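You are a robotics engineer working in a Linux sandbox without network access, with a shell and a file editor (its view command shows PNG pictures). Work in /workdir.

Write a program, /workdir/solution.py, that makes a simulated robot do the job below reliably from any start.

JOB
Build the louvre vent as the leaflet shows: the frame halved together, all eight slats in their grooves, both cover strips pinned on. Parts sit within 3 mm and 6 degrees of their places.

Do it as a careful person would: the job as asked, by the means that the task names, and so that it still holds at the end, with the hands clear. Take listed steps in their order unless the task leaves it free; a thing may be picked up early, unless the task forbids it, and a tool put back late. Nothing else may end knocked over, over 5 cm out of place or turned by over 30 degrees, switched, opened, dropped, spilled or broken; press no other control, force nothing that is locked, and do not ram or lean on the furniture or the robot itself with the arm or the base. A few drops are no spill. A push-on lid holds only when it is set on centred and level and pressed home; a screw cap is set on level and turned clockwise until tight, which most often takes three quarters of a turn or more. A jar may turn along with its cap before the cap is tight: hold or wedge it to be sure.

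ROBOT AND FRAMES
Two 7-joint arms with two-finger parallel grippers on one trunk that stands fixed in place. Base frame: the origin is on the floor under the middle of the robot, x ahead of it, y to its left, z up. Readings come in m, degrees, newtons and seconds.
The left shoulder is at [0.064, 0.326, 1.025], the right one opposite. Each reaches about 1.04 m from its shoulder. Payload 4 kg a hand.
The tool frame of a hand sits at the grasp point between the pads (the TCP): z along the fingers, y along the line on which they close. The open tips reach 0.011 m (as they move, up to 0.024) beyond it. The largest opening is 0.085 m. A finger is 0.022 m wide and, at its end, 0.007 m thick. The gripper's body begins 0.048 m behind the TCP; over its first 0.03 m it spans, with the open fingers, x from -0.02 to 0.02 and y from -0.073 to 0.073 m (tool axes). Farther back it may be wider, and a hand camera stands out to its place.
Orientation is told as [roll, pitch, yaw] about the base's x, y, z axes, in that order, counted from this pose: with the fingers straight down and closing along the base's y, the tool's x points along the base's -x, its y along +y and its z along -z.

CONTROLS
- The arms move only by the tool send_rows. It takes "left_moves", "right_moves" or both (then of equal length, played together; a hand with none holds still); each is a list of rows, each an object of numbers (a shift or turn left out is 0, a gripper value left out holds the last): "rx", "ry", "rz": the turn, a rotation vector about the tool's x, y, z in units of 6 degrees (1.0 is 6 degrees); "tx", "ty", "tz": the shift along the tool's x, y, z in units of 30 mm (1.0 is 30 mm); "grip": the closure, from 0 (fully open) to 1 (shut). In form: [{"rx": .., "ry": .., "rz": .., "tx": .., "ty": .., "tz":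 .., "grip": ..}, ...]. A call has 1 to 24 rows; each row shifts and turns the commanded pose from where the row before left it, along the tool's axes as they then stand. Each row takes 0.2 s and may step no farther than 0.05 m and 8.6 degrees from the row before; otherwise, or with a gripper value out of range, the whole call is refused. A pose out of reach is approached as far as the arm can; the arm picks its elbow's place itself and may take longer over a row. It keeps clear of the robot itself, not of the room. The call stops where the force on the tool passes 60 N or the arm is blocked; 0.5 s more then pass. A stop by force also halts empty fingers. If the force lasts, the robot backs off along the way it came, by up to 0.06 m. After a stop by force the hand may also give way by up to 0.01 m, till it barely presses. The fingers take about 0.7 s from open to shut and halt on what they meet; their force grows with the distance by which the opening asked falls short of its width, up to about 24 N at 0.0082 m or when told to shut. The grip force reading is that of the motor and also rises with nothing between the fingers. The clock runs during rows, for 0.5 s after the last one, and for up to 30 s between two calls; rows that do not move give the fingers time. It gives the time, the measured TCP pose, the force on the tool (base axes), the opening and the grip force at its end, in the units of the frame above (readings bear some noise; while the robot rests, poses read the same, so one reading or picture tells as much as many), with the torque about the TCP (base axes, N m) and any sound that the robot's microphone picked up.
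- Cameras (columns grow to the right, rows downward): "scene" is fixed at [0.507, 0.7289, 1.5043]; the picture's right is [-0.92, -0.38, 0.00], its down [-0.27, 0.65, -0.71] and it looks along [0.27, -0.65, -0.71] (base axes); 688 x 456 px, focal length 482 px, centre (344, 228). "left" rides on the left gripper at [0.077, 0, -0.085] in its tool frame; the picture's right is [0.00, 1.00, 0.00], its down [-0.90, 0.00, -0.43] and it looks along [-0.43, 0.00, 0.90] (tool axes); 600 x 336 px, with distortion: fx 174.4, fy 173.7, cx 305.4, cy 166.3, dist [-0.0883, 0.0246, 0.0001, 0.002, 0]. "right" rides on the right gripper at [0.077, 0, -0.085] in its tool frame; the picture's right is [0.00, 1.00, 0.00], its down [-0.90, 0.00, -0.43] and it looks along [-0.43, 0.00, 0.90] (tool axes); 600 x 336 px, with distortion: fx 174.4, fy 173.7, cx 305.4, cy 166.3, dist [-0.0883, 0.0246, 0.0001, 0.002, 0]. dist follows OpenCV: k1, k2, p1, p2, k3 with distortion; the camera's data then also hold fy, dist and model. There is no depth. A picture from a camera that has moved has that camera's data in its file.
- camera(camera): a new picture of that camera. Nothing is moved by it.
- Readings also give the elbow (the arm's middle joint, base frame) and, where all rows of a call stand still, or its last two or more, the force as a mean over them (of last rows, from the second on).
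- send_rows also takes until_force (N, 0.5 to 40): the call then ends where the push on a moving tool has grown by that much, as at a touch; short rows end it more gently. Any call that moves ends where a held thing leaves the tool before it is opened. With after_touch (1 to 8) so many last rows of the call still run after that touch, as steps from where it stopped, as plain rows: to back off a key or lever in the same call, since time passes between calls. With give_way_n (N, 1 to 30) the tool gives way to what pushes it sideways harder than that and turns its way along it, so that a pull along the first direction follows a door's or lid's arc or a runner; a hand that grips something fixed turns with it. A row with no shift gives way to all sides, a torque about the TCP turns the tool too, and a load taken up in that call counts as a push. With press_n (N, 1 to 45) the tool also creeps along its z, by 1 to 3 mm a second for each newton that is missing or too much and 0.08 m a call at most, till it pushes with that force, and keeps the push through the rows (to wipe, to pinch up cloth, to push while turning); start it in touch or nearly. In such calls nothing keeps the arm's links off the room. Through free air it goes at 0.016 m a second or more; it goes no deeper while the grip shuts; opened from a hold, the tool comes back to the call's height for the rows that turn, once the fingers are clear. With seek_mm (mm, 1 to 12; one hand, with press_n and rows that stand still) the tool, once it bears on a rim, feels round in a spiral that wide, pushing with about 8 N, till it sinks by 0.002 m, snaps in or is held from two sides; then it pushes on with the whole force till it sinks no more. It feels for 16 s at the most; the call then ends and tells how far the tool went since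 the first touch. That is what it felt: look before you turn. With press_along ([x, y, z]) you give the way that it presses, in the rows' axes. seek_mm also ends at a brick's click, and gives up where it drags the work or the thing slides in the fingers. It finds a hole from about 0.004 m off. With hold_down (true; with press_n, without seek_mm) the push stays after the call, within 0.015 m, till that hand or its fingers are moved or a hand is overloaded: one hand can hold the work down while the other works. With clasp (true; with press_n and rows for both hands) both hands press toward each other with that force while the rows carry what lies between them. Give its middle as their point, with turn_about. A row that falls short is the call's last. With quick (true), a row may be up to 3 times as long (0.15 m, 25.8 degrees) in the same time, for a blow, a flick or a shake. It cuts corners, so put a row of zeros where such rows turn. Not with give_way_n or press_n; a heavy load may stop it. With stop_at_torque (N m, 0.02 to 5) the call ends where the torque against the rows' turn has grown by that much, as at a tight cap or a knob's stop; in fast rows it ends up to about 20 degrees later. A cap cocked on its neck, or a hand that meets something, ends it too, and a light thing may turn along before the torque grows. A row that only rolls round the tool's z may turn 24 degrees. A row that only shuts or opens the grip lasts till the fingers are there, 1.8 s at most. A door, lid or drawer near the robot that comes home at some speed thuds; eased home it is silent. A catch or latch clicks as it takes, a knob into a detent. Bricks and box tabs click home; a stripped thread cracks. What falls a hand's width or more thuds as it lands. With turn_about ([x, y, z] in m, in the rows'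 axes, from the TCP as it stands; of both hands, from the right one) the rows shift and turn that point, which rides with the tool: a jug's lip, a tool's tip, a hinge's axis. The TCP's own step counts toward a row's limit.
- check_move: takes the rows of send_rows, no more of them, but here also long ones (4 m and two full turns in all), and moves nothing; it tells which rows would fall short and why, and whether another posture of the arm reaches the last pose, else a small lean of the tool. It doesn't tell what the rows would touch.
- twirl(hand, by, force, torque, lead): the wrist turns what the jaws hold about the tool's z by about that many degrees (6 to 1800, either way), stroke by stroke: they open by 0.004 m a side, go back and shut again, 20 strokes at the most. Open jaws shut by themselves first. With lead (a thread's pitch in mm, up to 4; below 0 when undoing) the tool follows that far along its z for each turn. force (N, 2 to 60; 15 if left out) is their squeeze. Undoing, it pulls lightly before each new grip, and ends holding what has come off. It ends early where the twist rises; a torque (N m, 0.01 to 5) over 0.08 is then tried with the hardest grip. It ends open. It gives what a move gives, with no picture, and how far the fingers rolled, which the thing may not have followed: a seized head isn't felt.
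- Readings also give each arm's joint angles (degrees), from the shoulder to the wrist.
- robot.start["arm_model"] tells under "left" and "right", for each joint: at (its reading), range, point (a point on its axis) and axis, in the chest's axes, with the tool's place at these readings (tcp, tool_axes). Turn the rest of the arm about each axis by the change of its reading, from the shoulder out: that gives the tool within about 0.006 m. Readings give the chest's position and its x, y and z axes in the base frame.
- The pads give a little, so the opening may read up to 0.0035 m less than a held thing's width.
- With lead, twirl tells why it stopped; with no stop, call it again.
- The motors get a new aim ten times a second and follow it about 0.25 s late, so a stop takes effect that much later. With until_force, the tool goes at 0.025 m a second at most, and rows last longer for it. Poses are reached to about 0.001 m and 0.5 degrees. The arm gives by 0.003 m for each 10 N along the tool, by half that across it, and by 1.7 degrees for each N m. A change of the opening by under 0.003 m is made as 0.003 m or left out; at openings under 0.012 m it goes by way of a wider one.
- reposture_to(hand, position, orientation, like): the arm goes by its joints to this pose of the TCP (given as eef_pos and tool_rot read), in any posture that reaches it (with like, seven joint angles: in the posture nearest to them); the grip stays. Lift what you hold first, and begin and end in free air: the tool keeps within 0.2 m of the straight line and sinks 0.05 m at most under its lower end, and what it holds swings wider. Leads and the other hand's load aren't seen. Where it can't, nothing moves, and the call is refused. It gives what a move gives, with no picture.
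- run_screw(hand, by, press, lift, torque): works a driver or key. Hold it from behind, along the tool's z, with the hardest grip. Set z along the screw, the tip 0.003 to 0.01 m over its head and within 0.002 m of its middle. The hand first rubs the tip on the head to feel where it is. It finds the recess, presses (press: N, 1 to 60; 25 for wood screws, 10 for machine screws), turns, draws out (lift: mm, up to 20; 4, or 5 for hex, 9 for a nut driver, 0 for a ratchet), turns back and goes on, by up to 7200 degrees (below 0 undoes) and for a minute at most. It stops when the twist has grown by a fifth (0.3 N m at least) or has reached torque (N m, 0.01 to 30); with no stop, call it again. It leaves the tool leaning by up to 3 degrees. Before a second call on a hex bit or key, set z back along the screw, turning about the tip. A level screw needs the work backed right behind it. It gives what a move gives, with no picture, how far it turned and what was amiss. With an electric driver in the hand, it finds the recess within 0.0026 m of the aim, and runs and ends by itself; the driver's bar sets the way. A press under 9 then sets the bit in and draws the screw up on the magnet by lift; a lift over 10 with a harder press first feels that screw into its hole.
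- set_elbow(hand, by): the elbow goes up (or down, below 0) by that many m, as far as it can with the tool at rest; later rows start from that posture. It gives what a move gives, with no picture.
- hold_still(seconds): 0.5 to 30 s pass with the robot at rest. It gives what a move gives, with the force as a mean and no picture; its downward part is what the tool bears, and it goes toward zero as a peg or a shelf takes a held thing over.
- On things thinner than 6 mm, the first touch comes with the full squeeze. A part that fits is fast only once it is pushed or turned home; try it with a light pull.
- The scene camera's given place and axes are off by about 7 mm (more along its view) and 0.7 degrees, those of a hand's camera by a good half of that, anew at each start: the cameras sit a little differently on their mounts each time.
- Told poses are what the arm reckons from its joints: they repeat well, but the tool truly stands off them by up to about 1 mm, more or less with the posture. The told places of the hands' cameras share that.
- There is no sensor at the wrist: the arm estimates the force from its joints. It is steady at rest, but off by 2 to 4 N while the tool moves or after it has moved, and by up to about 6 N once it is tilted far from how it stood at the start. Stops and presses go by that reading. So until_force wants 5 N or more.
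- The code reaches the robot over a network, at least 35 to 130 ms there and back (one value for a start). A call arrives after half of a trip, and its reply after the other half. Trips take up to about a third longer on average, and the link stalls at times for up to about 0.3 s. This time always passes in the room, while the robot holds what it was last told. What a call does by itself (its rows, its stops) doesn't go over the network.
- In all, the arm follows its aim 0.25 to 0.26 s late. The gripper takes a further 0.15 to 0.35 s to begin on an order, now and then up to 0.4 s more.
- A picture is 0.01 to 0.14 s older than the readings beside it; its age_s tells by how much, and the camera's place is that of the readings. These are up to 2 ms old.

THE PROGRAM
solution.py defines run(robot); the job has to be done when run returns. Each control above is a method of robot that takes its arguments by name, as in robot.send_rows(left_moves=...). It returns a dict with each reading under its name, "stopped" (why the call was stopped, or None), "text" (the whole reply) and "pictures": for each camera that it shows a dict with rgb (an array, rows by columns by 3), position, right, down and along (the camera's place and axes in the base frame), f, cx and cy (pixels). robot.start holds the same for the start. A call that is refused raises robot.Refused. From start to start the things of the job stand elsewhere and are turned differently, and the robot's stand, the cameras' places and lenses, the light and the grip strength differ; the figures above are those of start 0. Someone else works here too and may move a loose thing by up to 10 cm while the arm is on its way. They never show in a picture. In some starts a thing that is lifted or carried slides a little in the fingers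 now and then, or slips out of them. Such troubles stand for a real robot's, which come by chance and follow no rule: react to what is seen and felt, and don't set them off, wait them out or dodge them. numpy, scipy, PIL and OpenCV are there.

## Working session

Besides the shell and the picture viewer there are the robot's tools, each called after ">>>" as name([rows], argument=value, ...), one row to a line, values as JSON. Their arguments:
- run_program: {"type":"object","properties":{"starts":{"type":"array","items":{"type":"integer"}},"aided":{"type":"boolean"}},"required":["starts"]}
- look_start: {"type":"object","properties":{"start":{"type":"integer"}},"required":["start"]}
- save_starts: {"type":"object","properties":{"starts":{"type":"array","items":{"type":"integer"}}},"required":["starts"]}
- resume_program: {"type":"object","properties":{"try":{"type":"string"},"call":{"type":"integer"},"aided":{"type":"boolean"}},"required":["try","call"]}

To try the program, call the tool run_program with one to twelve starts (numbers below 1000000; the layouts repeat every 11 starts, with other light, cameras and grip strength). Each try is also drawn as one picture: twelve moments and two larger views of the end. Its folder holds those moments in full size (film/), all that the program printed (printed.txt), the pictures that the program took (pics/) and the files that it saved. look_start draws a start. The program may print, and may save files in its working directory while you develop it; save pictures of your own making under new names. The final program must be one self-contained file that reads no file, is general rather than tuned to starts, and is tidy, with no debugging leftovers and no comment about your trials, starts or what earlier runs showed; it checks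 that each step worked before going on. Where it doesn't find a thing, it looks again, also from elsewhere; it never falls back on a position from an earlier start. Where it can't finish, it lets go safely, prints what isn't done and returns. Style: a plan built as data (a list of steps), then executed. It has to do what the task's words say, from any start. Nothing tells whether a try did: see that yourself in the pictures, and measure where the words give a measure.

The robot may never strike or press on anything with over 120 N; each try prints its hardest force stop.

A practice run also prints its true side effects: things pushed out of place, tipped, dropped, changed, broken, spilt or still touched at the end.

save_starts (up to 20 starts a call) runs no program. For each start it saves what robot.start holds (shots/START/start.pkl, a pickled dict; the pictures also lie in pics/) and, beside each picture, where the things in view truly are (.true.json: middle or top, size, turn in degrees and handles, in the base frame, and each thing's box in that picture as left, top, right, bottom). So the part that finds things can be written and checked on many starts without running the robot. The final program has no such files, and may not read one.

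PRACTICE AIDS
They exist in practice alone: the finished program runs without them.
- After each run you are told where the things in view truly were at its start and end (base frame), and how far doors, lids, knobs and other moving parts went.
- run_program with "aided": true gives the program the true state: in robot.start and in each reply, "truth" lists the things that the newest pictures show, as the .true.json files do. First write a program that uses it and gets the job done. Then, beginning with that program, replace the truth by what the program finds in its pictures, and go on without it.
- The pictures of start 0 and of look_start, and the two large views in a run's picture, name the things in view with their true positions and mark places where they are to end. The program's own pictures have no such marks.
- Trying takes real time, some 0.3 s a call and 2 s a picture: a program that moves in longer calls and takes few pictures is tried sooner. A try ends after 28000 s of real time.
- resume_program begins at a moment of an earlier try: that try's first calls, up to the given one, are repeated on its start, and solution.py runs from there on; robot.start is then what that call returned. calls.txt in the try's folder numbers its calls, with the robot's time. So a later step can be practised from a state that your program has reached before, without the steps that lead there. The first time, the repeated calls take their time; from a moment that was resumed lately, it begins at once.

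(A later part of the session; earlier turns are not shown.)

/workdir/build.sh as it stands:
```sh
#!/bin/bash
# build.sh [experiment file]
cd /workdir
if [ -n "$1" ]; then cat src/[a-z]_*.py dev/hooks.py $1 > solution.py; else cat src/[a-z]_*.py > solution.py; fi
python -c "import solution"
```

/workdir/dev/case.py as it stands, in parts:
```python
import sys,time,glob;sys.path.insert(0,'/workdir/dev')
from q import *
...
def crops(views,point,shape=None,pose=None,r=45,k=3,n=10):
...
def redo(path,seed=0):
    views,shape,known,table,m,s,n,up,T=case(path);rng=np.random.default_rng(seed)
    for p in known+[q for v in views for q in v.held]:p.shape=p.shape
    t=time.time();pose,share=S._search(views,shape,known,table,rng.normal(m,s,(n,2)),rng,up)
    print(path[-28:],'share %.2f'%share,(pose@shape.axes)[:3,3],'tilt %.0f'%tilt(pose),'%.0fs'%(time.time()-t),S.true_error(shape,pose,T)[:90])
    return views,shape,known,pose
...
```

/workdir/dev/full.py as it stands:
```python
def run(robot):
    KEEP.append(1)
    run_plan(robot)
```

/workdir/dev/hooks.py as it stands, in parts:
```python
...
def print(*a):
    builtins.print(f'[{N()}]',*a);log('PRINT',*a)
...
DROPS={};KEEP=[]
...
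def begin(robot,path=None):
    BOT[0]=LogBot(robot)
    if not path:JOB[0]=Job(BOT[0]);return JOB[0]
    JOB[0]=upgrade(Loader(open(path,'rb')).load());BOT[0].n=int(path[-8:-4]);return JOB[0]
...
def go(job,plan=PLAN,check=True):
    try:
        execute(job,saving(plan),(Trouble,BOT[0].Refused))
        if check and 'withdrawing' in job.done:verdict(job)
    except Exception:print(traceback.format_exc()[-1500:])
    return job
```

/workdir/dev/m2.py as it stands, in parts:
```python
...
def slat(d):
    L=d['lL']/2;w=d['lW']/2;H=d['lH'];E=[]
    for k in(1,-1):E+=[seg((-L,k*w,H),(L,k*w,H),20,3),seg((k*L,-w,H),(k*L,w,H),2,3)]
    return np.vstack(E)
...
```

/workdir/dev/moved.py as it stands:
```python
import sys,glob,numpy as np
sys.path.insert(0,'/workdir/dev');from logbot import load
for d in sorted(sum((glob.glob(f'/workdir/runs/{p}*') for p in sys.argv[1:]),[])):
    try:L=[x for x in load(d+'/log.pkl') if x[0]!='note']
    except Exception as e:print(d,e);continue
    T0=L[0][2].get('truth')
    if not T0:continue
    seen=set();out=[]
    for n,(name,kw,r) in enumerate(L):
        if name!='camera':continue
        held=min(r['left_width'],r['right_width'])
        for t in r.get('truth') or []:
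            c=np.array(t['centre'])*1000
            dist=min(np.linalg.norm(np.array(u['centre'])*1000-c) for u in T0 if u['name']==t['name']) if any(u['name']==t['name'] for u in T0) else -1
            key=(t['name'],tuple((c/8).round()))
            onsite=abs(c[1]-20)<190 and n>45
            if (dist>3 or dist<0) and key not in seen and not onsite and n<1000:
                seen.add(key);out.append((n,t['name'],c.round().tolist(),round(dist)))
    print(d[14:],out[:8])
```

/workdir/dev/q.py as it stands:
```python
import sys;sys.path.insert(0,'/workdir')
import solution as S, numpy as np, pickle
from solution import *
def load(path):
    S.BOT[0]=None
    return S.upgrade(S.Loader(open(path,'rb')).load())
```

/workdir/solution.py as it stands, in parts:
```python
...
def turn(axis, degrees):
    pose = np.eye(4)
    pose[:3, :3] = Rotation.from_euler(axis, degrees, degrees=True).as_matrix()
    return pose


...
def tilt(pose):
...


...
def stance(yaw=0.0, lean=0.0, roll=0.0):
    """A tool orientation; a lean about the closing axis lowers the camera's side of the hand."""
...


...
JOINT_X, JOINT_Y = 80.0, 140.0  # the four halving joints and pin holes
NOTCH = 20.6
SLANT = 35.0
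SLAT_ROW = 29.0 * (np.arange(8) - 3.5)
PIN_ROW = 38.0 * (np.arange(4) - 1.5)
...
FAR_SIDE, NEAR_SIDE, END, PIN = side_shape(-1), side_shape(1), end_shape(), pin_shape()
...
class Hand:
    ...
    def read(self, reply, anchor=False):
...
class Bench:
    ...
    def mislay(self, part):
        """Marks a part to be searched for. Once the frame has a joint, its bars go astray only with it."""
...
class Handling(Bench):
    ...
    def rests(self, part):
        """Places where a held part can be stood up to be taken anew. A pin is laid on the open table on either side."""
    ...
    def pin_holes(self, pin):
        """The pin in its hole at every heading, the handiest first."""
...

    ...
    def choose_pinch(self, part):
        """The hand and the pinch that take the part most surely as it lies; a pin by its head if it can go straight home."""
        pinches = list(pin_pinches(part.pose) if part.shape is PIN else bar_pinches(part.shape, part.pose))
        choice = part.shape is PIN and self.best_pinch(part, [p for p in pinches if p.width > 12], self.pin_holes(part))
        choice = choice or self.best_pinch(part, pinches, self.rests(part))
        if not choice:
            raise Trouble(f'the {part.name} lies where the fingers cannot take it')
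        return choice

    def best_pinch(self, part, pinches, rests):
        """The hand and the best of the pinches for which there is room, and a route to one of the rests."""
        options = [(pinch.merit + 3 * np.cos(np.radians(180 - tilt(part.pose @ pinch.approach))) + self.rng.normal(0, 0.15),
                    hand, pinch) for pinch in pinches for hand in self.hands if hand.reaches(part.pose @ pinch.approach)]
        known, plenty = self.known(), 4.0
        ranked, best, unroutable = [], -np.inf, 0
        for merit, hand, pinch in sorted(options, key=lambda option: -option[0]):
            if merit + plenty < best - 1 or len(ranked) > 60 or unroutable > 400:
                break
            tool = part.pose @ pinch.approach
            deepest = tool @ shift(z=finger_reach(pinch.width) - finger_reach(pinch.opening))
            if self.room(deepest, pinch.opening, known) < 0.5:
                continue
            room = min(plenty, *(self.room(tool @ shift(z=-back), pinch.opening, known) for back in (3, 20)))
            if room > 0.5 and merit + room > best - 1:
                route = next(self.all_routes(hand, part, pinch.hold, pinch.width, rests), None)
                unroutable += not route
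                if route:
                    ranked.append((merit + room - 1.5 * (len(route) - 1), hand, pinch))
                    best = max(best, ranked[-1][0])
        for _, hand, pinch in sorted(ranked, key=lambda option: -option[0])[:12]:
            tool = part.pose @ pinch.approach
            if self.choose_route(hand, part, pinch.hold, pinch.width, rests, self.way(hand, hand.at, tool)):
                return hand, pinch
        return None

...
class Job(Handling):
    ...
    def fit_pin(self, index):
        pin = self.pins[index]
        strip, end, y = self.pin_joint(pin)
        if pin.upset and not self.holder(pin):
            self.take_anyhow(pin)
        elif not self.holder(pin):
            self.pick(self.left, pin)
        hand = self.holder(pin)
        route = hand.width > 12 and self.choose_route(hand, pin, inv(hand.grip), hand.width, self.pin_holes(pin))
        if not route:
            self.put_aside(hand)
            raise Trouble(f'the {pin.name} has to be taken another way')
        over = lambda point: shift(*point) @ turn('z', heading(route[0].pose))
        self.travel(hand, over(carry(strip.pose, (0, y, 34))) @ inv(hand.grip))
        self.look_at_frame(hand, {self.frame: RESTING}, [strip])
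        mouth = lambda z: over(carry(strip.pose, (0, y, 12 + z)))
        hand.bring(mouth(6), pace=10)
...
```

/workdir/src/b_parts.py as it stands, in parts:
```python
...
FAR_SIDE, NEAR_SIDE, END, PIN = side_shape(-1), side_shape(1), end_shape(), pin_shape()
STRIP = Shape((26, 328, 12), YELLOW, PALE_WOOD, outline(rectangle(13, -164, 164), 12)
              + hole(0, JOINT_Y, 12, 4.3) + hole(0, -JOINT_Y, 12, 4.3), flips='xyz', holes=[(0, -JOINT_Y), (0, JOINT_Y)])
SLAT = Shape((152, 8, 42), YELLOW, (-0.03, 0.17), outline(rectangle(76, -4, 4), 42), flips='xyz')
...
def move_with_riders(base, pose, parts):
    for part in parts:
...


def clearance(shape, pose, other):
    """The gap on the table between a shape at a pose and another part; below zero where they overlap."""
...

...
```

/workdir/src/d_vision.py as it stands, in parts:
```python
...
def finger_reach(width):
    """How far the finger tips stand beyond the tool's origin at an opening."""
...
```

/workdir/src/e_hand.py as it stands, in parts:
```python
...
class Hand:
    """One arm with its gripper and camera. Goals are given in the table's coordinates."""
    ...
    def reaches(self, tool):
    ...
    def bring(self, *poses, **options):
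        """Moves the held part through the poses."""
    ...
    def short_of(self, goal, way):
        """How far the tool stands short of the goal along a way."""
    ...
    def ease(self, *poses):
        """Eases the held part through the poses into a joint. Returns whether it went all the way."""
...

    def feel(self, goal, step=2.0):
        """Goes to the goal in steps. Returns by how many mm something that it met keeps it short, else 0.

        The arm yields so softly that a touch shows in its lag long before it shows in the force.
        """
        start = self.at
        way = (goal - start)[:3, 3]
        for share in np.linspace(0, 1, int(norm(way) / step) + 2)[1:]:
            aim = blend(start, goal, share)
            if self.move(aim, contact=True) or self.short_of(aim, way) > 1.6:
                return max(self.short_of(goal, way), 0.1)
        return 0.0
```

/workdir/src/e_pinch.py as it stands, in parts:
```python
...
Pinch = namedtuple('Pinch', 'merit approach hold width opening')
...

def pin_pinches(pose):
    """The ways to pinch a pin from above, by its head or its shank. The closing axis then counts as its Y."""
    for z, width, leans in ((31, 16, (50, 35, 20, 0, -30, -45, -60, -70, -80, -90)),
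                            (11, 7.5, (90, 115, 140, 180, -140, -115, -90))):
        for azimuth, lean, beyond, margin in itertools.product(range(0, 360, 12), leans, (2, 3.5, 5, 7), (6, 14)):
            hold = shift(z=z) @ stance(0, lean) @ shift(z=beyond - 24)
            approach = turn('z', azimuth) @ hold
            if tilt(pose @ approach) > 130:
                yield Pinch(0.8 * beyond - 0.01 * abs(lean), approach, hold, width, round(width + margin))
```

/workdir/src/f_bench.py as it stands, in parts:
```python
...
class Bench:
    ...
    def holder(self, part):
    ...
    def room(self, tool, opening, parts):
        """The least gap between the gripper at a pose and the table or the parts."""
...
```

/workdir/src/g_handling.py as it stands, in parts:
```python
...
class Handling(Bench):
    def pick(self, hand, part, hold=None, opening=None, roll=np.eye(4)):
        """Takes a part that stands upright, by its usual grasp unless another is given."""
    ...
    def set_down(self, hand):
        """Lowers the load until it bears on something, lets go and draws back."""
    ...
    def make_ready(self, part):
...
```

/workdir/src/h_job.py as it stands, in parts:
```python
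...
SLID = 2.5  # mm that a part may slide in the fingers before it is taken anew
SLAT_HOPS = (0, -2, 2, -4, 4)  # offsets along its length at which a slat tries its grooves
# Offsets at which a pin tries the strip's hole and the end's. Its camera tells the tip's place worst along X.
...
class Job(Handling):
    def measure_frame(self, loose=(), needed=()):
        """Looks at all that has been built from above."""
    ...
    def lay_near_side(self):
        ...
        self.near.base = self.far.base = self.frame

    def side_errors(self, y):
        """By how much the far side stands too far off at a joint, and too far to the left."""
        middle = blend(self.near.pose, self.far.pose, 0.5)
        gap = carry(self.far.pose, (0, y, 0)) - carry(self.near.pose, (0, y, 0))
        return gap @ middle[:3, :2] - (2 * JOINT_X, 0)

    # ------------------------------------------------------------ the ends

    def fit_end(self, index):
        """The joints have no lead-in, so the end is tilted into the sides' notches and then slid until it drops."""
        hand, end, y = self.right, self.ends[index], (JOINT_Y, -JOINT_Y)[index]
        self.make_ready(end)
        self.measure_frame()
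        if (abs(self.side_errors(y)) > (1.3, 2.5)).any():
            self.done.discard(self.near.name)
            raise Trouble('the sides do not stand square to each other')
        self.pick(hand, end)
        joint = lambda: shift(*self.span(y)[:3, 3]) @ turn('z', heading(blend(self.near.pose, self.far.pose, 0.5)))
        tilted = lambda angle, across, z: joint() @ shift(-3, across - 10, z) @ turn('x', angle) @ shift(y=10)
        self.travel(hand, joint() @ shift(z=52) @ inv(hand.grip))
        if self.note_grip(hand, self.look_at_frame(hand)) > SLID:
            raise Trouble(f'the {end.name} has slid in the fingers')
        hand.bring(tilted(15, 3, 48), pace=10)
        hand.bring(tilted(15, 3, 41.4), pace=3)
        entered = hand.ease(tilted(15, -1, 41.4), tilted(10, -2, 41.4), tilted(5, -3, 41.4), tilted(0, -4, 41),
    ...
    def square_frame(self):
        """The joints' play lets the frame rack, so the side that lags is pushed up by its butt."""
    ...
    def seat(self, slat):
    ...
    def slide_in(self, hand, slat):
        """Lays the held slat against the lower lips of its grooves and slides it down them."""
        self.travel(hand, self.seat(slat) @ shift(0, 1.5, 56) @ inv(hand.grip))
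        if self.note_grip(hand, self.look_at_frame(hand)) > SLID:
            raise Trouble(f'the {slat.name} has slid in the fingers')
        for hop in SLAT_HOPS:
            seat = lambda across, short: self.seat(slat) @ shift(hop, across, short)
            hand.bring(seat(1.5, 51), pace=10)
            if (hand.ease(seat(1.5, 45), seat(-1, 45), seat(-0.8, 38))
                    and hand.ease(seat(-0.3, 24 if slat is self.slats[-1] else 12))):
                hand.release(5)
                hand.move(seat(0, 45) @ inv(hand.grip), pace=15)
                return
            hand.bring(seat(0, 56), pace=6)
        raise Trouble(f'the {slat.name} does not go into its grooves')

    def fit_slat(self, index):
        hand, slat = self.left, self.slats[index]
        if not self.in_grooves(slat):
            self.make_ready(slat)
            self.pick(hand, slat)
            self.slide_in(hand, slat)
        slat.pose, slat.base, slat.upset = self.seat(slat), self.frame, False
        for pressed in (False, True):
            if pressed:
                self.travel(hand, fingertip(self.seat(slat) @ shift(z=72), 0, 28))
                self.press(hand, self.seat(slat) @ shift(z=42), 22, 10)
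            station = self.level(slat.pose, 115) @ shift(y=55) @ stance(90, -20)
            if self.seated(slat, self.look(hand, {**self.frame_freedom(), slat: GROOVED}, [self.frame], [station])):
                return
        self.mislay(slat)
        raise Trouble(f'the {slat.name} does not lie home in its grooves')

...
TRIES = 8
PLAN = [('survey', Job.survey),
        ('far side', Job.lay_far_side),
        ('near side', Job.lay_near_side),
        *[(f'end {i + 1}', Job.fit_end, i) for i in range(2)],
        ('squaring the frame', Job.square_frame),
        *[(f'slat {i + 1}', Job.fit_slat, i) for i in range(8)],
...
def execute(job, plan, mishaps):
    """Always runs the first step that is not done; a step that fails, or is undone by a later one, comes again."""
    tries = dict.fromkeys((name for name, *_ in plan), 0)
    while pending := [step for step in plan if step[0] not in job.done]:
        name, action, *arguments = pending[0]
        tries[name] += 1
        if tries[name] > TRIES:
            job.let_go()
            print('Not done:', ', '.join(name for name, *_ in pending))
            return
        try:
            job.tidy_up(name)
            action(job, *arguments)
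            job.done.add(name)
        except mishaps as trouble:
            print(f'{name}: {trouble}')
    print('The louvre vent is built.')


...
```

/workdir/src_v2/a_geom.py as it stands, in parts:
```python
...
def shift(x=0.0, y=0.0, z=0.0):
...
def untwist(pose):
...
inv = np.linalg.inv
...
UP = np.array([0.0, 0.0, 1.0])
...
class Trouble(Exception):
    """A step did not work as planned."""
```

```bash
cd /workdir; sed -i '/held=min/d' dev/moved.py; python dev/moved.py 033 029 027 | cut -c1-420
```

```text
027_start2 [(38, 'far vent side', [747.0, -17.0, 764.0], 77), (43, 'far vent side', [747.0, -16.0, 762.0], 77)]
027_start7 [(38, 'near vent side', [571.0, 48.0, 768.0], 88), (43, 'near vent side', [571.0, 48.0, 762.0], 88), (247, 'louvre slat', [751.0, 373.0, 766.0], 21), (318, 'cover strip', [737.0, -227.0, 746.0], 111)]
029_start1 [(39, 'near vent side', [581.0, 33.0, 768.0], 75), (44, 'near vent side', [581.0, 33.0, 762.0], 74)]
029_start10 [(38, 'far vent side', [747.0, -16.0, 767.0], 81), (43, 'far vent side', [749.0, -16.0, 762.0], 79), (161, 'louvre slat', [765.0, 284.0, 769.0], 6), (177, 'louvre slat', [760.0, 284.0, 769.0], 11)]
029_start5 [(38, 'far vent side', [788.0, -17.0, 762.0], 9)]
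029_start8 [(38, 'far vent side', [779.0, -17.0, 769.0], 18), (43, 'far vent side', [779.0, -17.0, 762.0], 17), (195, 'louvre slat', [721.0, 318.0, 766.0], 16), (315, 'louvre slat', [724.0, 364.0, 769.0], 9)]
033_start22 [(38, 'far vent side', [729.0, 31.0, 767.0], 129), (43, 'far vent side', [730.0, 31.0, 762.0], 128)]
033_start26 [(38, 'near vent side', [571.0, 49.0, 769.0], 129), (43, 'near vent side', [570.0, 49.0, 762.0], 130)]
033_start28 [(38, 'near vent side', [581.0, 32.0, 768.0], 132), (43, 'near vent side', [581.0, 33.0, 762.0], 132)]
033_start31 [(38, 'near vent side', [623.0, 10.0, 767.0], 70), (43, 'near vent side', [623.0, 11.0, 762.0], 70), (345, 'louvre slat', [763.0, 389.0, 769.0], 8)]
```

```bash
cd /workdir; cp -r src src_v3; cat > /tmp/e1.py <<'E'
import sys;sys.path.insert(0,'/workdir/dev');from sub import sub
sub('e_hand','''    def feel(self, goal, step=2.0):''','''    def feel(self, goal, step=2.0, lag=1.6):''')
sub('e_hand','''self.short_of(aim, way) > 1.6:''','''self.short_of(aim, way) > lag:''')
sub('h_','''            seat = lambda across, short: self.seat(slat) @ shift(hop, across, short)
            hand.bring(seat(1.5, 51), pace=10)
            if (hand.ease(seat(1.5, 45), seat(-1, 45), seat(-0.8, 38))
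                    and hand.ease(seat(-0.3, 24 if slat is self.slats[-1] else 12))):
''','''            seat = lambda across, short: self.seat(slat) @ shift(hop, across, short)
            hand.bring(seat(2, 51), pace=10)
            hand.ease(seat(2, 45), seat(-1.8, 45))
            if (not hand.feel(seat(-1.5, 38) @ inv(hand.grip), lag=1.1)
                    and hand.ease(seat(-0.6, 24 if slat is self.slats[-1] else 12))):
''')
sub('h_','SLAT_HOPS = (0, -2, 2, -4, 4) ','SLAT_HOPS = (-0.4, -1.9, 1.1, -3.4, 2.6) ')
sub('h_','''            self.make_ready(slat)
            self.pick(hand, slat)
''','''            if slat.base is not self.rack:  # a mishap with it may have racked the frame
                self.make_ready(slat)
                self.square_frame()
            self.pick(hand, slat)
''')
sub('h_','''        self.measure_frame()
        if (abs(self.side_errors(y)) > (1.3, 2.5)).any():
            self.done.discard(self.near.name)
            raise Trouble('the sides do not stand square to each other')
''','''        self.align_sides(y)
''')
sub('h_','''    # ------------------------------------------------------------ the ends
''','''    def align_sides(self, y):
        """Shifts the near side until the notches at a joint are an end's span apart."""
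        for _ in range(3):
            self.measure_frame()
            if (abs(self.side_errors(y)) < (1.3, 2.5)).all():
                return
            self.lay_near_side()
            self.done.add(self.near.name)
        raise Trouble('the sides do not stand square to each other')

    # ------------------------------------------------------------ the ends
''')
sub('h_','''    tries = dict.fromkeys((name for name, *_ in plan), 0)
    while pending := [step for step in plan if step[0] not in job.done]:
        name, action, *arguments = pending[0]
        tries[name] += 1
        if tries[name] > TRIES:
''','''    failures = dict.fromkeys((name for name, *_ in plan), 0)
    while pending := [step for step in plan if step[0] not in job.done]:
        name, action, *arguments = pending[0]
        if failures[name] == TRIES:
''')
sub('h_','''            print(f'{name}: {trouble}')
''','''            failures[name] += 1
            print(f'{name}: {trouble}')
''')
E
python /tmp/e1.py; ./build.sh dev/full.py; ls runs/031_start5 | grep -v ^fit; cat dev/case.py
```

```text
calls.txt
case0294_80000.pkl
case0305_30000.pkl
dev.txt
film
film.png
log.pkl
pics
printed.txt
search0294_922.jpg
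search0305_950.jpg
solution.py
import sys,time,glob;sys.path.insert(0,'/workdir/dev')
from q import *
S.QUIET[0]=True
def case(path):return S.Loader(open(path,'rb')).load()
def crops(views,point,shape=None,pose=None,r=45,k=3,n=10):
    ims=[]
    for v in views[-n:]:
        u=v.project(carry(inv(v.camera)@v.warp,[point]))[0].round().astype(int)
        im=S.bright(v,1);cut=lambda im:cv2.resize(cv2.getRectSubPix(im,(2*r,2*r),tuple(u.astype(float))),None,fx=k,fy=k,interpolation=cv2.INTER_CUBIC)
        a=cut(im);b=a.copy()
        if pose is not None:
            rows=shape.skin;rows=rows[np.cross(rows[:,3:6],rows[:,6:9]).any(1)]
            for w in v.project(carry(inv(v.camera)@v.warp@pose,rows[:,:3])):cv2.circle(b,tuple(((w-u+r)*k).astype(int)),1,(255,0,0),-1)
        ims.append(np.vstack([a[::-1,::-1],b[::-1,::-1]]))
    return np.hstack(ims)
def redo(path,seed=0):
    views,shape,known,table,m,s,n,up,T=case(path);rng=np.random.default_rng(seed)
    for p in known+[q for v in views for q in v.held]:p.shape=p.shape
    t=time.time();pose,share=S._search(views,shape,known,table,rng.normal(m,s,(n,2)),rng,up)
    print(path[-28:],'share %.2f'%share,(pose@shape.axes)[:3,3],'tilt %.0f'%tilt(pose),'%.0fs'%(time.time()-t),S.true_error(shape,pose,T)[:90])
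    return views,shape,known,pose
if __name__=='__main__':
    out=[]
    for p in sys.argv[1:]:
        views,shape,known,pose=redo(p);out.append(crops(views,(pose@shape.axes)[:3,3],shape,pose,*((45,3) if shape is PIN else (135,1)),n=5))
    cv2.imwrite('/workdir/v/a.png',np.vstack(out))
```

```bash
cd /workdir; cat > dev/pinch.py <<'E'
import sys;sys.path.insert(0,'/workdir/dev')
from case import *
S.Hand.can_follow=lambda s,g:True
job=load('/workdir/runs/029_start5/state0273.pkl');job.leaflet.pose=shift(978,70,740)
views,shape,known,pose=redo('/workdir/runs/031_start5/case0305_30000.pkl')
cv2.imwrite('/workdir/v/a.png',crops(views,(pose@shape.axes)[:3,3],shape,pose,45,3,n=5))
pin=job.pins[0];pin.pose=pose;pin.base=None;pin.upset=True
print(untwist(inv(job.frame.pose)@pose), (inv(job.frame.pose)@pose)[:3,2])
P=list(pin_pinches(pose));print(len(P))
known=job.known()
for w in (16,7.5):
    R=[(job.room(pose@p.approach@shift(z=finger_reach(p.width)-finger_reach(p.opening)),p.opening,known),job.room(pose@p.approach@shift(z=finger_reach(p.width)-finger_reach(p.opening)),p.opening,job.known(pin)),any(h.reaches(pose@p.approach) for h in job.hands)) for p in P if p.width==w]
    R=np.array(R);print(w,len(R),R[:,2].sum(),R[R[:,2]>0].max(0),(R[:,0]>.5).sum())
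E
python dev/pinch.py
```

```text
[0] 31_start5/case0305_30000.pkl share 0.53 [686.04  60.35 774.72] tilt 90 6s TRUE [ 141.2  109.1 -153.7] BIG at [0.575, 0.268, 0.769] yaw -82.0 tilt 0
[0] [-55.54  52.12  34.57  40.1   82.67  39.24] [ 1.   -0.01  0.01]
[0] 568
[0] 16 328 80.0 [-2.06 -2.06  1.  ] 0
[0] 7.5 240 240.0 [-2.99 -2.99  1.  ] 0
```

View /workdir/v/a.png

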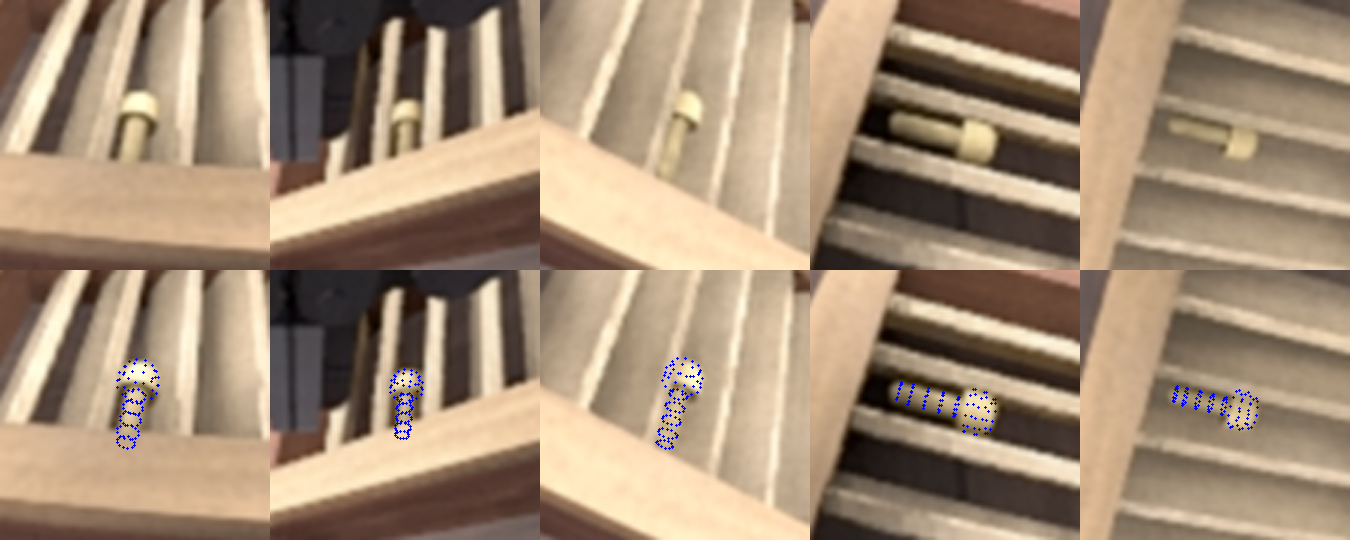

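```bash
cd /workdir; cat > /tmp/e2.py <<'E'
import sys,re;sys.path.insert(0,'/workdir/dev');from sub import sub
s=open('/workdir/src/e_pinch.py').read()
i=s.index('def pin_pinches')
s=s[:i]+'''def pin_pinches(pose):
    """The ways to pinch a pin from above: across its head or shank, along its Y, or from end to end."""
    across = [(shift(z=z) @ stance(0, lean), 0, width, 0.01 * abs(lean)) for z, width, leans in (
        (31, HEAD, (50, 35, 20, 0, -30, -45, -60, -70, -80, -90)), (11, 7.5, (90, 115, 140, 180, -140, -115, -90)))
        for lean in leans]
    along = [(shift(z=19) @ turn('y', -90) @ stance(yaw), x, 38, 2 + 0.1 * abs(x))
             for yaw in (-90, 90) for x in (-9, -7, 0, 7, 9)]
    for (centred, x, width, cost), azimuth, beyond, margin in itertools.product(
            across + along, range(0, 360, 10), (2, 3.5, 5, 7), (6, 14)):
        hold = centred @ shift(x, 0, beyond - finger_reach(width))
        approach = turn('z', azimuth) @ hold
        if tilt(pose @ approach) > 130:
            yield Pinch(0.8 * beyond - cost, approach, hold, width, round(width + margin))
'''
open('/workdir/src/e_pinch.py','w').write(s)
sub('b_','NOTCH = 20.6\n','NOTCH = 20.6\nHEAD = 16.0                     # of a pin, across\n')
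sub('g_','''        choice = part.shape is PIN and self.best_pinch(part, [p for p in pinches if p.width > 12], self.pin_holes(part))
        choice = choice or self.best_pinch(part, pinches, self.rests(part))
        if not choice:
            raise Trouble(f'the {part.name} lies where the fingers cannot take it')
        return choice

    def best_pinch(self, part, pinches, rests):
        """The hand and the best of the pinches for which there is room, and a route to one of the rests."""''',
'''        searches = [(pinches, self.rests(part), least) for least in (0.5, -1.5)]
        if part.shape is PIN:
            searches.insert(0, ([pinch for pinch in pinches if pinch.width == HEAD], self.pin_holes(part), 0.5))
        for arguments in searches:
            if choice := self.best_pinch(part, *arguments):
                return choice
        self.mislay(part)
        raise Trouble(f'the {part.name} lies where the fingers cannot take it')

    def best_pinch(self, part, pinches, rests, least):
        """The hand and the best of the pinches that have the least room asked for, and a route to one of the rests."""''')
sub('g_','pinch.opening, known) < 0.5:','pinch.opening, known) < least:')
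sub('g_','''            room = min(plenty, *(self.room(tool @ shift(z=-back), pinch.opening, known) for back in (3, 20)))
            if room > 0.5 and''','''            room = min(plenty, *(self.room(deepest @ shift(z=-back), pinch.opening, known) for back in (2, 20)))
            if room > least and''')
sub('h_','route = hand.width > 12 and self','route = abs(hand.width - HEAD) < 4 and self')
E
python /tmp/e2.py; ./build.sh dev/full.py; cat >> dev/pinch.py <<'E'
R=[(job.room(pose@p.approach@shift(z=finger_reach(p.width)-finger_reach(p.opening)),p.opening,known),[h.reaches(pose@p.approach) for h in job.hands],p.merit,p.opening,tilt(pose@p.approach)) for p in P if p.width==38]
for r in sorted(R,key=lambda r:-r[0])[:10]:print(r)
t=time.time();h,p=job.choose_pinch(pin);print(h.name,p.merit,p.width,p.opening,tilt(pose@p.approach),time.time()-t)
E
python dev/pinch.py; python -c "
from solution import *
print([round(finger_reach(w),1) for w in (0,8,16,26,38,44,52,85)])"
```

```text
[0] 31_start5/case0305_30000.pkl share 0.53 [686.04  60.35 774.72] tilt 90 6s TRUE [ 141.2  109.1 -153.7] BIG at [0.575, 0.268, 0.769] yaw -82.0 tilt 0
[0] [-55.54  52.12  34.57  40.1   82.67  39.24] [ 1.   -0.01  0.01]
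[0] 1504
[0] 16 400 96.0 [-2.17 -2.17  1.  ] 0
[0] 7.5 304 304.0 [-3.14 -3.14  1.  ] 0
[0] (np.float64(-3.8921695728515715), [np.False_, np.False_], 2.7000000000000006, 44, np.float64(178.9524743236699))
[0] (np.float64(-3.8921695728515715), [np.True_, np.False_], 2.7000000000000006, 44, np.float64(178.9524743236699))
[0] (np.float64(-3.8922047658935526), [np.False_, np.False_], 2.7000000000000006, 44, np.float64(178.9524743236699))
[0] (np.float64(-3.8922047658935526), [np.True_, np.False_], 2.7000000000000006, 44, np.float64(178.9524743236699))
[0] (np.float64(-3.972291328134247), [np.False_, np.False_], 2.9000000000000004, 44, np.float64(178.9524743236699))
[0] (np.float64(-3.972291328134247), [np.True_, np.False_], 2.9000000000000004, 44, np.float64(178.9524743236699))
[0] (np.float64(-3.986065401875976), [np.False_, np.False_], 2.9000000000000004, 44, np.float64(178.9524743236699))
[0] (np.float64(-3.986065401875976), [np.True_, np.False_], 2.9000000000000004, 44, np.float64(178.9524743236699))
[0] (np.float64(-3.9967227472210425), [np.True_, np.False_], 3.6000000000000005, 44, np.float64(178.9524743236699))
[0] (np.float64(-3.996722747221156), [np.False_, np.False_], 3.6000000000000005, 44, np.float64(178.9524743236699))
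[0] [np.float64(24.0), np.float64(24.3), np.float64(24.3), np.float64(23.9), np.float64(22.8), np.float64(22.0), np.float64(20.6), np.float64(11.0)]Traceback (most recent call last):
  File "/workdir/dev/pinch.py", line 16, in <module>
    t=time.time();h,p=job.choose_pinch(pin);print(h.name,p.merit,p.width,p.opening,tilt(pose@p.approach),time.time()-t)
                      ~~~~~~~~~~~~~~~~^^^^^
  File "/workdir/solution.py", line 1839, in g
    t=time.time();r=f(self,*a,**k);log(name.upper(),show(r),*(['%.0fs'%(time.time()-t)] if time.time()-t>5 else []));return r
                    ~^^^^^^^^^^^^^
  File "/workdir/solution.py", line 1348, in choose_pinch
    raise Trouble(f'the {part.name} lies where the fingers cannot take it')
solution.Trouble: the pin 1 lies where the fingers cannot take it
```

```bash
cd /workdir; cat > dev/stress.py <<'E'
def run(robot):
    global TRIES
    TRIES=5;KEEP.append(1)
    rng=np.random.default_rng(int(1e4*abs(sum(robot.start['left_eef_pos'])+sum(robot.start['right_eef_pos'])))+SEED)
    job=begin(robot)
    for p in job.parts:
        if rng.random()<RATE.get(p.shape,0):DROPS[p.name]=[rng.uniform(.15,.7)]
    moves={p.name:p for p in job.parts if rng.random()<MOVE.get(p.shape,0)}
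    print('DROPS',{k:round(v[0],2) for k,v in DROPS.items()},'MOVES',list(moves))
    def wrap(name,f):
        def g(job,*a):
            p=moves.pop(name,None)
            if p is not None and not p.upset:
                p=p.base if p.base in(job.rack,job.block) else p
                for _ in range(50):
                    ang=rng.uniform(0,6.28);d=rng.uniform(25,100);pose=shift(d*np.cos(ang),d*np.sin(ang))@p.pose@turn('z',rng.uniform(-15,15))
                    if pose[0,3]>560 and pose[0,3]<830 and all(clearance(p.shape,pose,o)>0 for o in job.known(p) if o.base is not p):
                        print('MOVED belief',p.name,(pose-p.pose)[:2,3]);move_with_riders(p,pose,job.parts);break
            try:f(job,*a)
            except Trouble as t:
                if name.startswith('pin'):
                    fails[name]=fails.get(name,0)+1
                    if fails[name]>=4:
                        print('GIVING UP',name,t);pin=job.pins[a[0]]
                        if job.holder(pin):job.set_down(job.holder(pin))
                        pin.astray=False;pin.pose=shift(400,0,0);return
                raise
        return g
    fails={}
    go(job,[(n,wrap(n,f),*a) for n,f,*a in PLAN])
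E
cat > dev/x.py <<'E'
SEED=0
RATE={PIN:.7,SLAT:.08,END:.15,STRIP:.2}
MOVE={SLAT:.05,END:.2,STRIP:.2,PIN:.1,FAR_SIDE:.2,NEAR_SIDE:.2}
E
cat dev/stress.py >> dev/x.py; ./build.sh dev/x.py
```

```text
(no output)
```

>>> run_program(starts=[33,34,36,38], aided=true)

```text
start 33: the program ran to its end; ended at 1277 s after 833 calls; force stops 0; side effects: none; picture: runs/034_start33/film.png
truly, at the start (base frame, m): far vent side middle [0.849, -0.017, 0.762], turned -93.0 degrees; near vent side middle [0.565, 0.029, 0.762], turned -94.0 degrees; vent end middle [0.797, -0.232, 0.762], turned -95.0 degrees; cover strip middle [0.755, -0.345, 0.746], turned -2.0 degrees; vent end middle [0.721, -0.297, 0.762], turned -90.0 degrees; cover strip middle [0.768, -0.446, 0.746], turned 6.0 degrees; louvre slat middle [0.773, 0.446, 0.769], turned -98.0 degrees; louvre slat middle [0.769, 0.418, 0.769], turned -98.0 degrees; louvre slat middle [0.766, 0.389, 0.769], turned -98.0 degrees; louvre slat middle [0.762, 0.36, 0.769], turned -98.0 degrees; louvre slat middle [0.758, 0.331, 0.769], turned -98.0 degrees; louvre slat middle [0.754, 0.303, 0.769], turned -98.0 degrees; louvre slat middle [0.75, 0.274, 0.769], turned -98.0 degrees; louvre slat middle [0.746, 0.245, 0.769], turned -98.0 degrees; headed pin middle [0.606, 0.396, 0.769], turned -94.0 degrees; headed pin middle [0.603, 0.358, 0.769], turned -94.0 degrees
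truly, at the end (base frame, m): far vent side middle [0.732, 0.034, 0.762], turned -96.0 degrees; near vent side middle [0.572, 0.05, 0.762], turned -96.0 degrees; vent end middle [0.666, 0.181, 0.762], turned -96.0 degrees; cover strip middle [0.732, 0.033, 0.79], turned 84.0 degrees; vent end middle [0.638, -0.097, 0.762], turned -96.0 degrees; cover strip middle [0.575, 0.057, 0.79], turned 85.0 degrees; louvre slat middle [0.641, -0.059, 0.764], turned -96.0 degrees; louvre slat middle [0.644, -0.03, 0.764], turned -96.0 degrees; louvre slat middle [0.647, -0.001, 0.764], turned -96.0 degrees; louvre slat middle [0.651, 0.027, 0.764], turned -96.0 degrees; louvre slat middle [0.653, 0.056, 0.764], turned -96.0 degrees; louvre slat middle [0.657, 0.085, 0.764], turned -96.0 degrees; louvre slat middle [0.659, 0.114, 0.764], turned -96.0 degrees; louvre slat middle [0.662, 0.143, 0.764], turned -96.0 degrees; headed pin middle [0.606, 0.396, 0.769], turned -94.0 degrees; headed pin middle [0.556, 0.062, 0.747], turned -6.0 degrees
[0] DROPS {'pin 1': 0.31, 'pin 3': 0.58, 'pin 4': 0.42} MOVES ['end 2', 'pin 4']
[81] MOVED belief end 2 [-44.69   3.63]
[104] end 2: the end 2 is not where it was
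[308] checking the slats: not all slats lie home
[361] pin 1: the pin 1 slipped out of the fingers
[404] pin 1: the pin 1 has to be taken another way
[516] pin 3: the pin 3 slipped out of the fingers
[542] pin 3: the frame is not where it was
[602] cover strip 2: the frame is not where it was
[663] pin 3: the cover strip 2 is not where it was
[718] cover strip 2: the frame is not where it was
[776] cover strip 2: the frame is not where it was
[819] cover strip 2: the holes of the cover strip 2 are not over those of the frame
[831] cover strip 2: the holes of the cover strip 2 are not over those of the frame
[833] Not done: cover strip 2, pin 3, pin 4, last check, withdrawing

start 34: the program ran to its end; ended at 1249 s after 784 calls; force stops 0; side effects: none; picture: runs/034_start34/film.png
truly, at the start (base frame, m): far vent side middle [0.838, -0.018, 0.762], turned -103.0 degrees; near vent side middle [0.655, 0.026, 0.762], turned -91.0 degrees; vent end middle [0.692, -0.223, 0.762], turned -90.0 degrees; cover strip middle [0.755, -0.344, 0.746], turned -3.0 degrees; vent end middle [0.733, -0.277, 0.762], turned -92.0 degrees; cover strip middle [0.726, -0.429, 0.746], turned 8.0 degrees; louvre slat middle [0.736, 0.452, 0.769], turned -91.0 degrees; louvre slat middle [0.736, 0.423, 0.769], turned -91.0 degrees; louvre slat middle [0.735, 0.394, 0.769], turned -91.0 degrees; louvre slat middle [0.735, 0.365, 0.769], turned -91.0 degrees; louvre slat middle [0.734, 0.336, 0.769], turned -91.0 degrees; louvre slat middle [0.734, 0.307, 0.769], turned -91.0 degrees; louvre slat middle [0.733, 0.278, 0.769], turned -91.0 degrees; louvre slat middle [0.733, 0.249, 0.769], turned -91.0 degrees; headed pin middle [0.581, 0.366, 0.769],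 turned -78.0 degrees; headed pin middle [0.589, 0.329, 0.769], turned -78.0 degrees
truly, at the end (base frame, m): far vent side middle [0.743, 0.009, 0.762], turned -99.0 degrees; near vent side middle [0.585, 0.033, 0.762], turned -99.0 degrees; vent end middle [0.686, 0.159, 0.762], turned -99.0 degrees; cover strip middle [0.743, 0.008, 0.79], turned 81.0 degrees; vent end middle [0.642, -0.117, 0.762], turned -99.0 degrees; cover strip middle [0.586, 0.033, 0.79], turned 81.0 degrees; louvre slat middle [0.648, -0.08, 0.764], turned -99.0 degrees; louvre slat middle [0.652, -0.051, 0.764], turned -99.0 degrees; louvre slat middle [0.657, -0.022, 0.764], turned -99.0 degrees; louvre slat middle [0.661, 0.006, 0.764], turned -99.0 degrees; louvre slat middle [0.666, 0.035, 0.764], turned -99.0 degrees; louvre slat middle [0.671, 0.064, 0.764], turned -99.0 degrees; louvre slat middle [0.674, 0.092, 0.764], turned -99.0 degrees; louvre slat middle [0.68, 0.121, 0.764], turned -99.0 degrees; headed pin middle [0.582, 0.356, 0.767], turned -39.0 degrees; headed pin middle [0.563, -0.105, 0.789], turned -61.0 degrees
[0] DROPS {'slat 3': 0.17, 'pin 1': 0.32, 'pin 2': 0.68, 'pin 3': 0.21, 'pin 4': 0.28} MOVES ['near side', 'end 1', 'cover strip 2']
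[56] MOVED belief near side [ 37.91 -28.14]
[58] near side: the near side is not where it was
[93] MOVED belief end 1 [-39.72  21.86]
[99] end 1: the end 1 is not where it was
[235] slat 3: the slat 3 slipped out of the fingers
[380] MOVED belief cover strip 2 [32.57 53.  ]
[382] cover strip 2: the cover strip 2 is not where it was
[425] pin 1: the pin 1 slipped out of the fingers
[445] pin 1: the pin 1 lies where the fingers cannot take it
[455] pin 1: the pin 1 lies where the fingers cannot take it
[473] GIVING UP pin 1 the pin 1 was not caught
[482] pin 2: the pin 2 slipped out of the fingers
[545] pin 3: the pin 3 slipped out of the fingers
[592] pin 3: the pin 3 has to be taken another way
[650] pin 4: the pin 4 slipped out of the fingers
[688] pin 4: the pin 4 was not caught
[724] pin 4: the pin 4 has to be taken another way
[779] The louvre vent is built.
[784] VERDICT 1.0 0.5 0.5 0.5 0.6 0.8 0.4 1.0 0.5 0.3 1.7 0.3 0.9 0.4 0.3 ? ? ?

start 36: the program ran to its end; ended at 1043 s after 674 calls; force stops 0; side effects: none; picture: runs/034_start36/film.png
truly, at the start (base frame, m): far vent side middle [0.775, 0.002, 0.762], turned -91.0 degrees; near vent side middle [0.631, -0.016, 0.762], turned -90.0 degrees; vent end middle [0.732, -0.232, 0.762], turned -86.0 degrees; cover strip middle [0.811, -0.351, 0.746], turned 1.0 degrees; vent end middle [0.739, -0.277, 0.762], turned -89.0 degrees; cover strip middle [0.767, -0.42, 0.746], turned 4.0 degrees; louvre slat middle [0.778, 0.46, 0.769], turned -94.0 degrees; louvre slat middle [0.776, 0.431, 0.769], turned -94.0 degrees; louvre slat middle [0.774, 0.402, 0.769], turned -94.0 degrees; louvre slat middle [0.772, 0.373, 0.769], turned -94.0 degrees; louvre slat middle [0.77, 0.344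, 0.769], turned -94.0 degrees; louvre slat middle [0.768, 0.315, 0.769], turned -94.0 degrees; louvre slat middle [0.766, 0.286, 0.769], turned -94.0 degrees; louvre slat middle [0.764, 0.258, 0.769], turned -94.0 degrees; headed pin middle [0.613, 0.385, 0.769], turned -76.0 degrees; headed pin middle [0.623, 0.349, 0.769], turned -76.0 degrees
truly, at the end (base frame, m): far vent side middle [0.731, 0.034, 0.762], turned -95.0 degrees; near vent side middle [0.571, 0.047, 0.762], turned -95.0 degrees; vent end middle [0.663, 0.18, 0.762], turned -95.0 degrees; cover strip middle [0.731, 0.034, 0.79], turned 85.0 degrees; vent end middle [0.64, -0.099, 0.762], turned -95.0 degrees; cover strip middle [0.572, 0.047, 0.79], turned 85.0 degrees; louvre slat middle [0.642, -0.061, 0.764], turned -95.0 degrees; louvre slat middle [0.645, -0.032, 0.764], turned -95.0 degrees; louvre slat middle [0.647, -0.003, 0.764], turned -95.0 degrees; louvre slat middle [0.649, 0.026, 0.764], turned -95.0 degrees; louvre slat middle [0.651, 0.055, 0.764], turned -95.0 degrees; louvre slat middle [0.655, 0.083, 0.764], turned -95.0 degrees; louvre slat middle [0.656, 0.112, 0.764], turned -95.0 degrees; louvre slat middle [0.659, 0.141, 0.764], turned -95.0 degrees; headed pin middle [0.583, 0.187, 0.789], turned 153.0 degrees; headed pin middle [0.56, -0.093, 0.789], turned -151.0 degrees
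[0] DROPS {'pin 1': 0.55, 'pin 2': 0.43, 'pin 3': 0.48, 'pin 4': 0.36} MOVES ['slat 6']
[229] MOVED belief slat rack [37.24 30.89]
[231] slat 6: the slat 6 is not where it was
[328] cover strip 1: the cover strip 1 slipped out of the fingers
[383] pin 1: the pin 1 slipped out of the fingers
[403] pin 1: the pin 1 lies where the fingers cannot take it
[413] pin 1: the pin 1 lies where the fingers cannot take it
[423] GIVING UP pin 1 the pin 1 lies where the fingers cannot take it
[432] pin 2: the pin 2 slipped out of the fingers
[499] pin 3: the pin 3 slipped out of the fingers
[542] pin 3: the pin 3 has to be taken another way
[605] pin 4: the pin 4 slipped out of the fingers
[669] The louvre vent is built.
[674] VERDICT 0.9 0.8 0.8 0.7 0.9 0.5 0.8 1.3 1.7 0.3 1.4 0.9 0.6 0.9 0.4 1.0 ? ?

start 38: the program ran to its end; ended at 1314 s after 797 calls; force stops 0; side effects: none; picture: runs/034_start38/film.png
truly, at the start (base frame, m): far vent side middle [0.791, -0.026, 0.762], turned -110.0 degrees; near vent side middle [0.603, -0.015, 0.762], turned -105.0 degrees; vent end middle [0.692, -0.224, 0.762], turned -91.0 degrees; cover strip middle [0.723, -0.334, 0.746], turned 0.0 degrees; vent end middle [0.663, -0.278, 0.762], turned -97.0 degrees; cover strip middle [0.784, -0.43, 0.746], turned -10.0 degrees; louvre slat middle [0.767, 0.404, 0.769], turned -102.0 degrees; louvre slat middle [0.761, 0.376, 0.769], turned -102.0 degrees; louvre slat middle [0.755, 0.347, 0.769], turned -102.0 degrees; louvre slat middle [0.749, 0.319, 0.769], turned -102.0 degrees; louvre slat middle [0.743, 0.29, 0.769], turned -102.0 degrees; louvre slat middle [0.736, 0.262, 0.769], turned -102.0 degrees; louvre slat middle [0.73, 0.234, 0.769], turned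 -102.0 degrees; louvre slat middle [0.724, 0.205, 0.769], turned -102.0 degrees; headed pin middle [0.569, 0.306, 0.769], turned -82.0 degrees; headed pin middle [0.575, 0.268, 0.769], turned -82.0 degrees
truly, at the end (base frame, m): far vent side middle [0.791, -0.017, 0.762], turned -102.0 degrees; near vent side middle [0.633, 0.013, 0.762], turned -102.0 degrees; vent end middle [0.74, 0.135, 0.762], turned -101.0 degrees; cover strip middle [0.791, -0.016, 0.79], turned 78.0 degrees; vent end middle [0.684, -0.139, 0.762], turned -101.0 degrees; cover strip middle [0.634, 0.013, 0.79], turned 78.0 degrees; louvre slat middle [0.691, -0.101, 0.764], turned -101.0 degrees; louvre slat middle [0.696, -0.073, 0.764], turned -101.0 degrees; louvre slat middle [0.702, -0.044, 0.764], turned -101.0 degrees; louvre slat middle [0.708, -0.016, 0.764], turned -101.0 degrees; louvre slat middle [0.714, 0.012, 0.764], turned -101.0 degrees; louvre slat middle [0.721, 0.041, 0.764], turned -101.0 degrees; louvre slat middle [0.727, 0.069, 0.764], turned -101.0 degrees; louvre slat middle [0.732, 0.097, 0.764], turned -101.0 degrees; headed pin middle [0.661, 0.151, 0.789], turned 65.0 degrees; headed pin middle [0.605, -0.124, 0.789], turned -112.0 degrees
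[0] DROPS {'end 1': 0.47, 'slat 2': 0.54, 'slat 3': 0.52, 'slat 4': 0.53, 'pin 1': 0.54, 'pin 2': 0.63, 'pin 4': 0.33} MOVES ['cover strip 1', 'pin 4']
[68] end 1: the end 1 slipped out of the fingers
[195] slat 2: the slat 2 slipped out of the fingers
[263] slat 2: the slat 2 does not go into its grooves
[306] slat 3: the slat 3 slipped out of the fingers
[348] slat 4: the slat 4 slipped out of the fingers
[397] slat 4: the end 1 is not where it was
[413] slat 4: the end 1 is not where it was
[535] MOVED belief cover strip 1 [-25.99 -10.75]
[537] cover strip 1: the cover strip 1 is not where it was
[582] pin 1: the pin 1 slipped out of the fingers
[593] pin 1: the pin 1 lies where the fingers cannot take it
[604] pin 1: the pin 1 lies where the fingers cannot take it
[614] GIVING UP pin 1 the pin 1 lies where the fingers cannot take it
[623] pin 2: the pin 2 slipped out of the fingers
[655] pin 2: the pin 2 was not caught
[666] pin 2: the pin 2 lies where the fingers cannot take it
[676] GIVING UP pin 2 the pin 2 lies where the fingers cannot take it
[705] MOVED belief pin block [ -4.75 -34.23]
[707] pin 4: the pin block is not where it was
[726] pin 4: the pin 4 slipped out of the fingers
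[792] The louvre vent is built.
[797] VERDICT 1.3 1.4 0.6 1.2 0.3 1.1 0.7 0.6 0.8 1.1 1.4 1.2 1.8 1.8 1.2 0.7 ? ?
```

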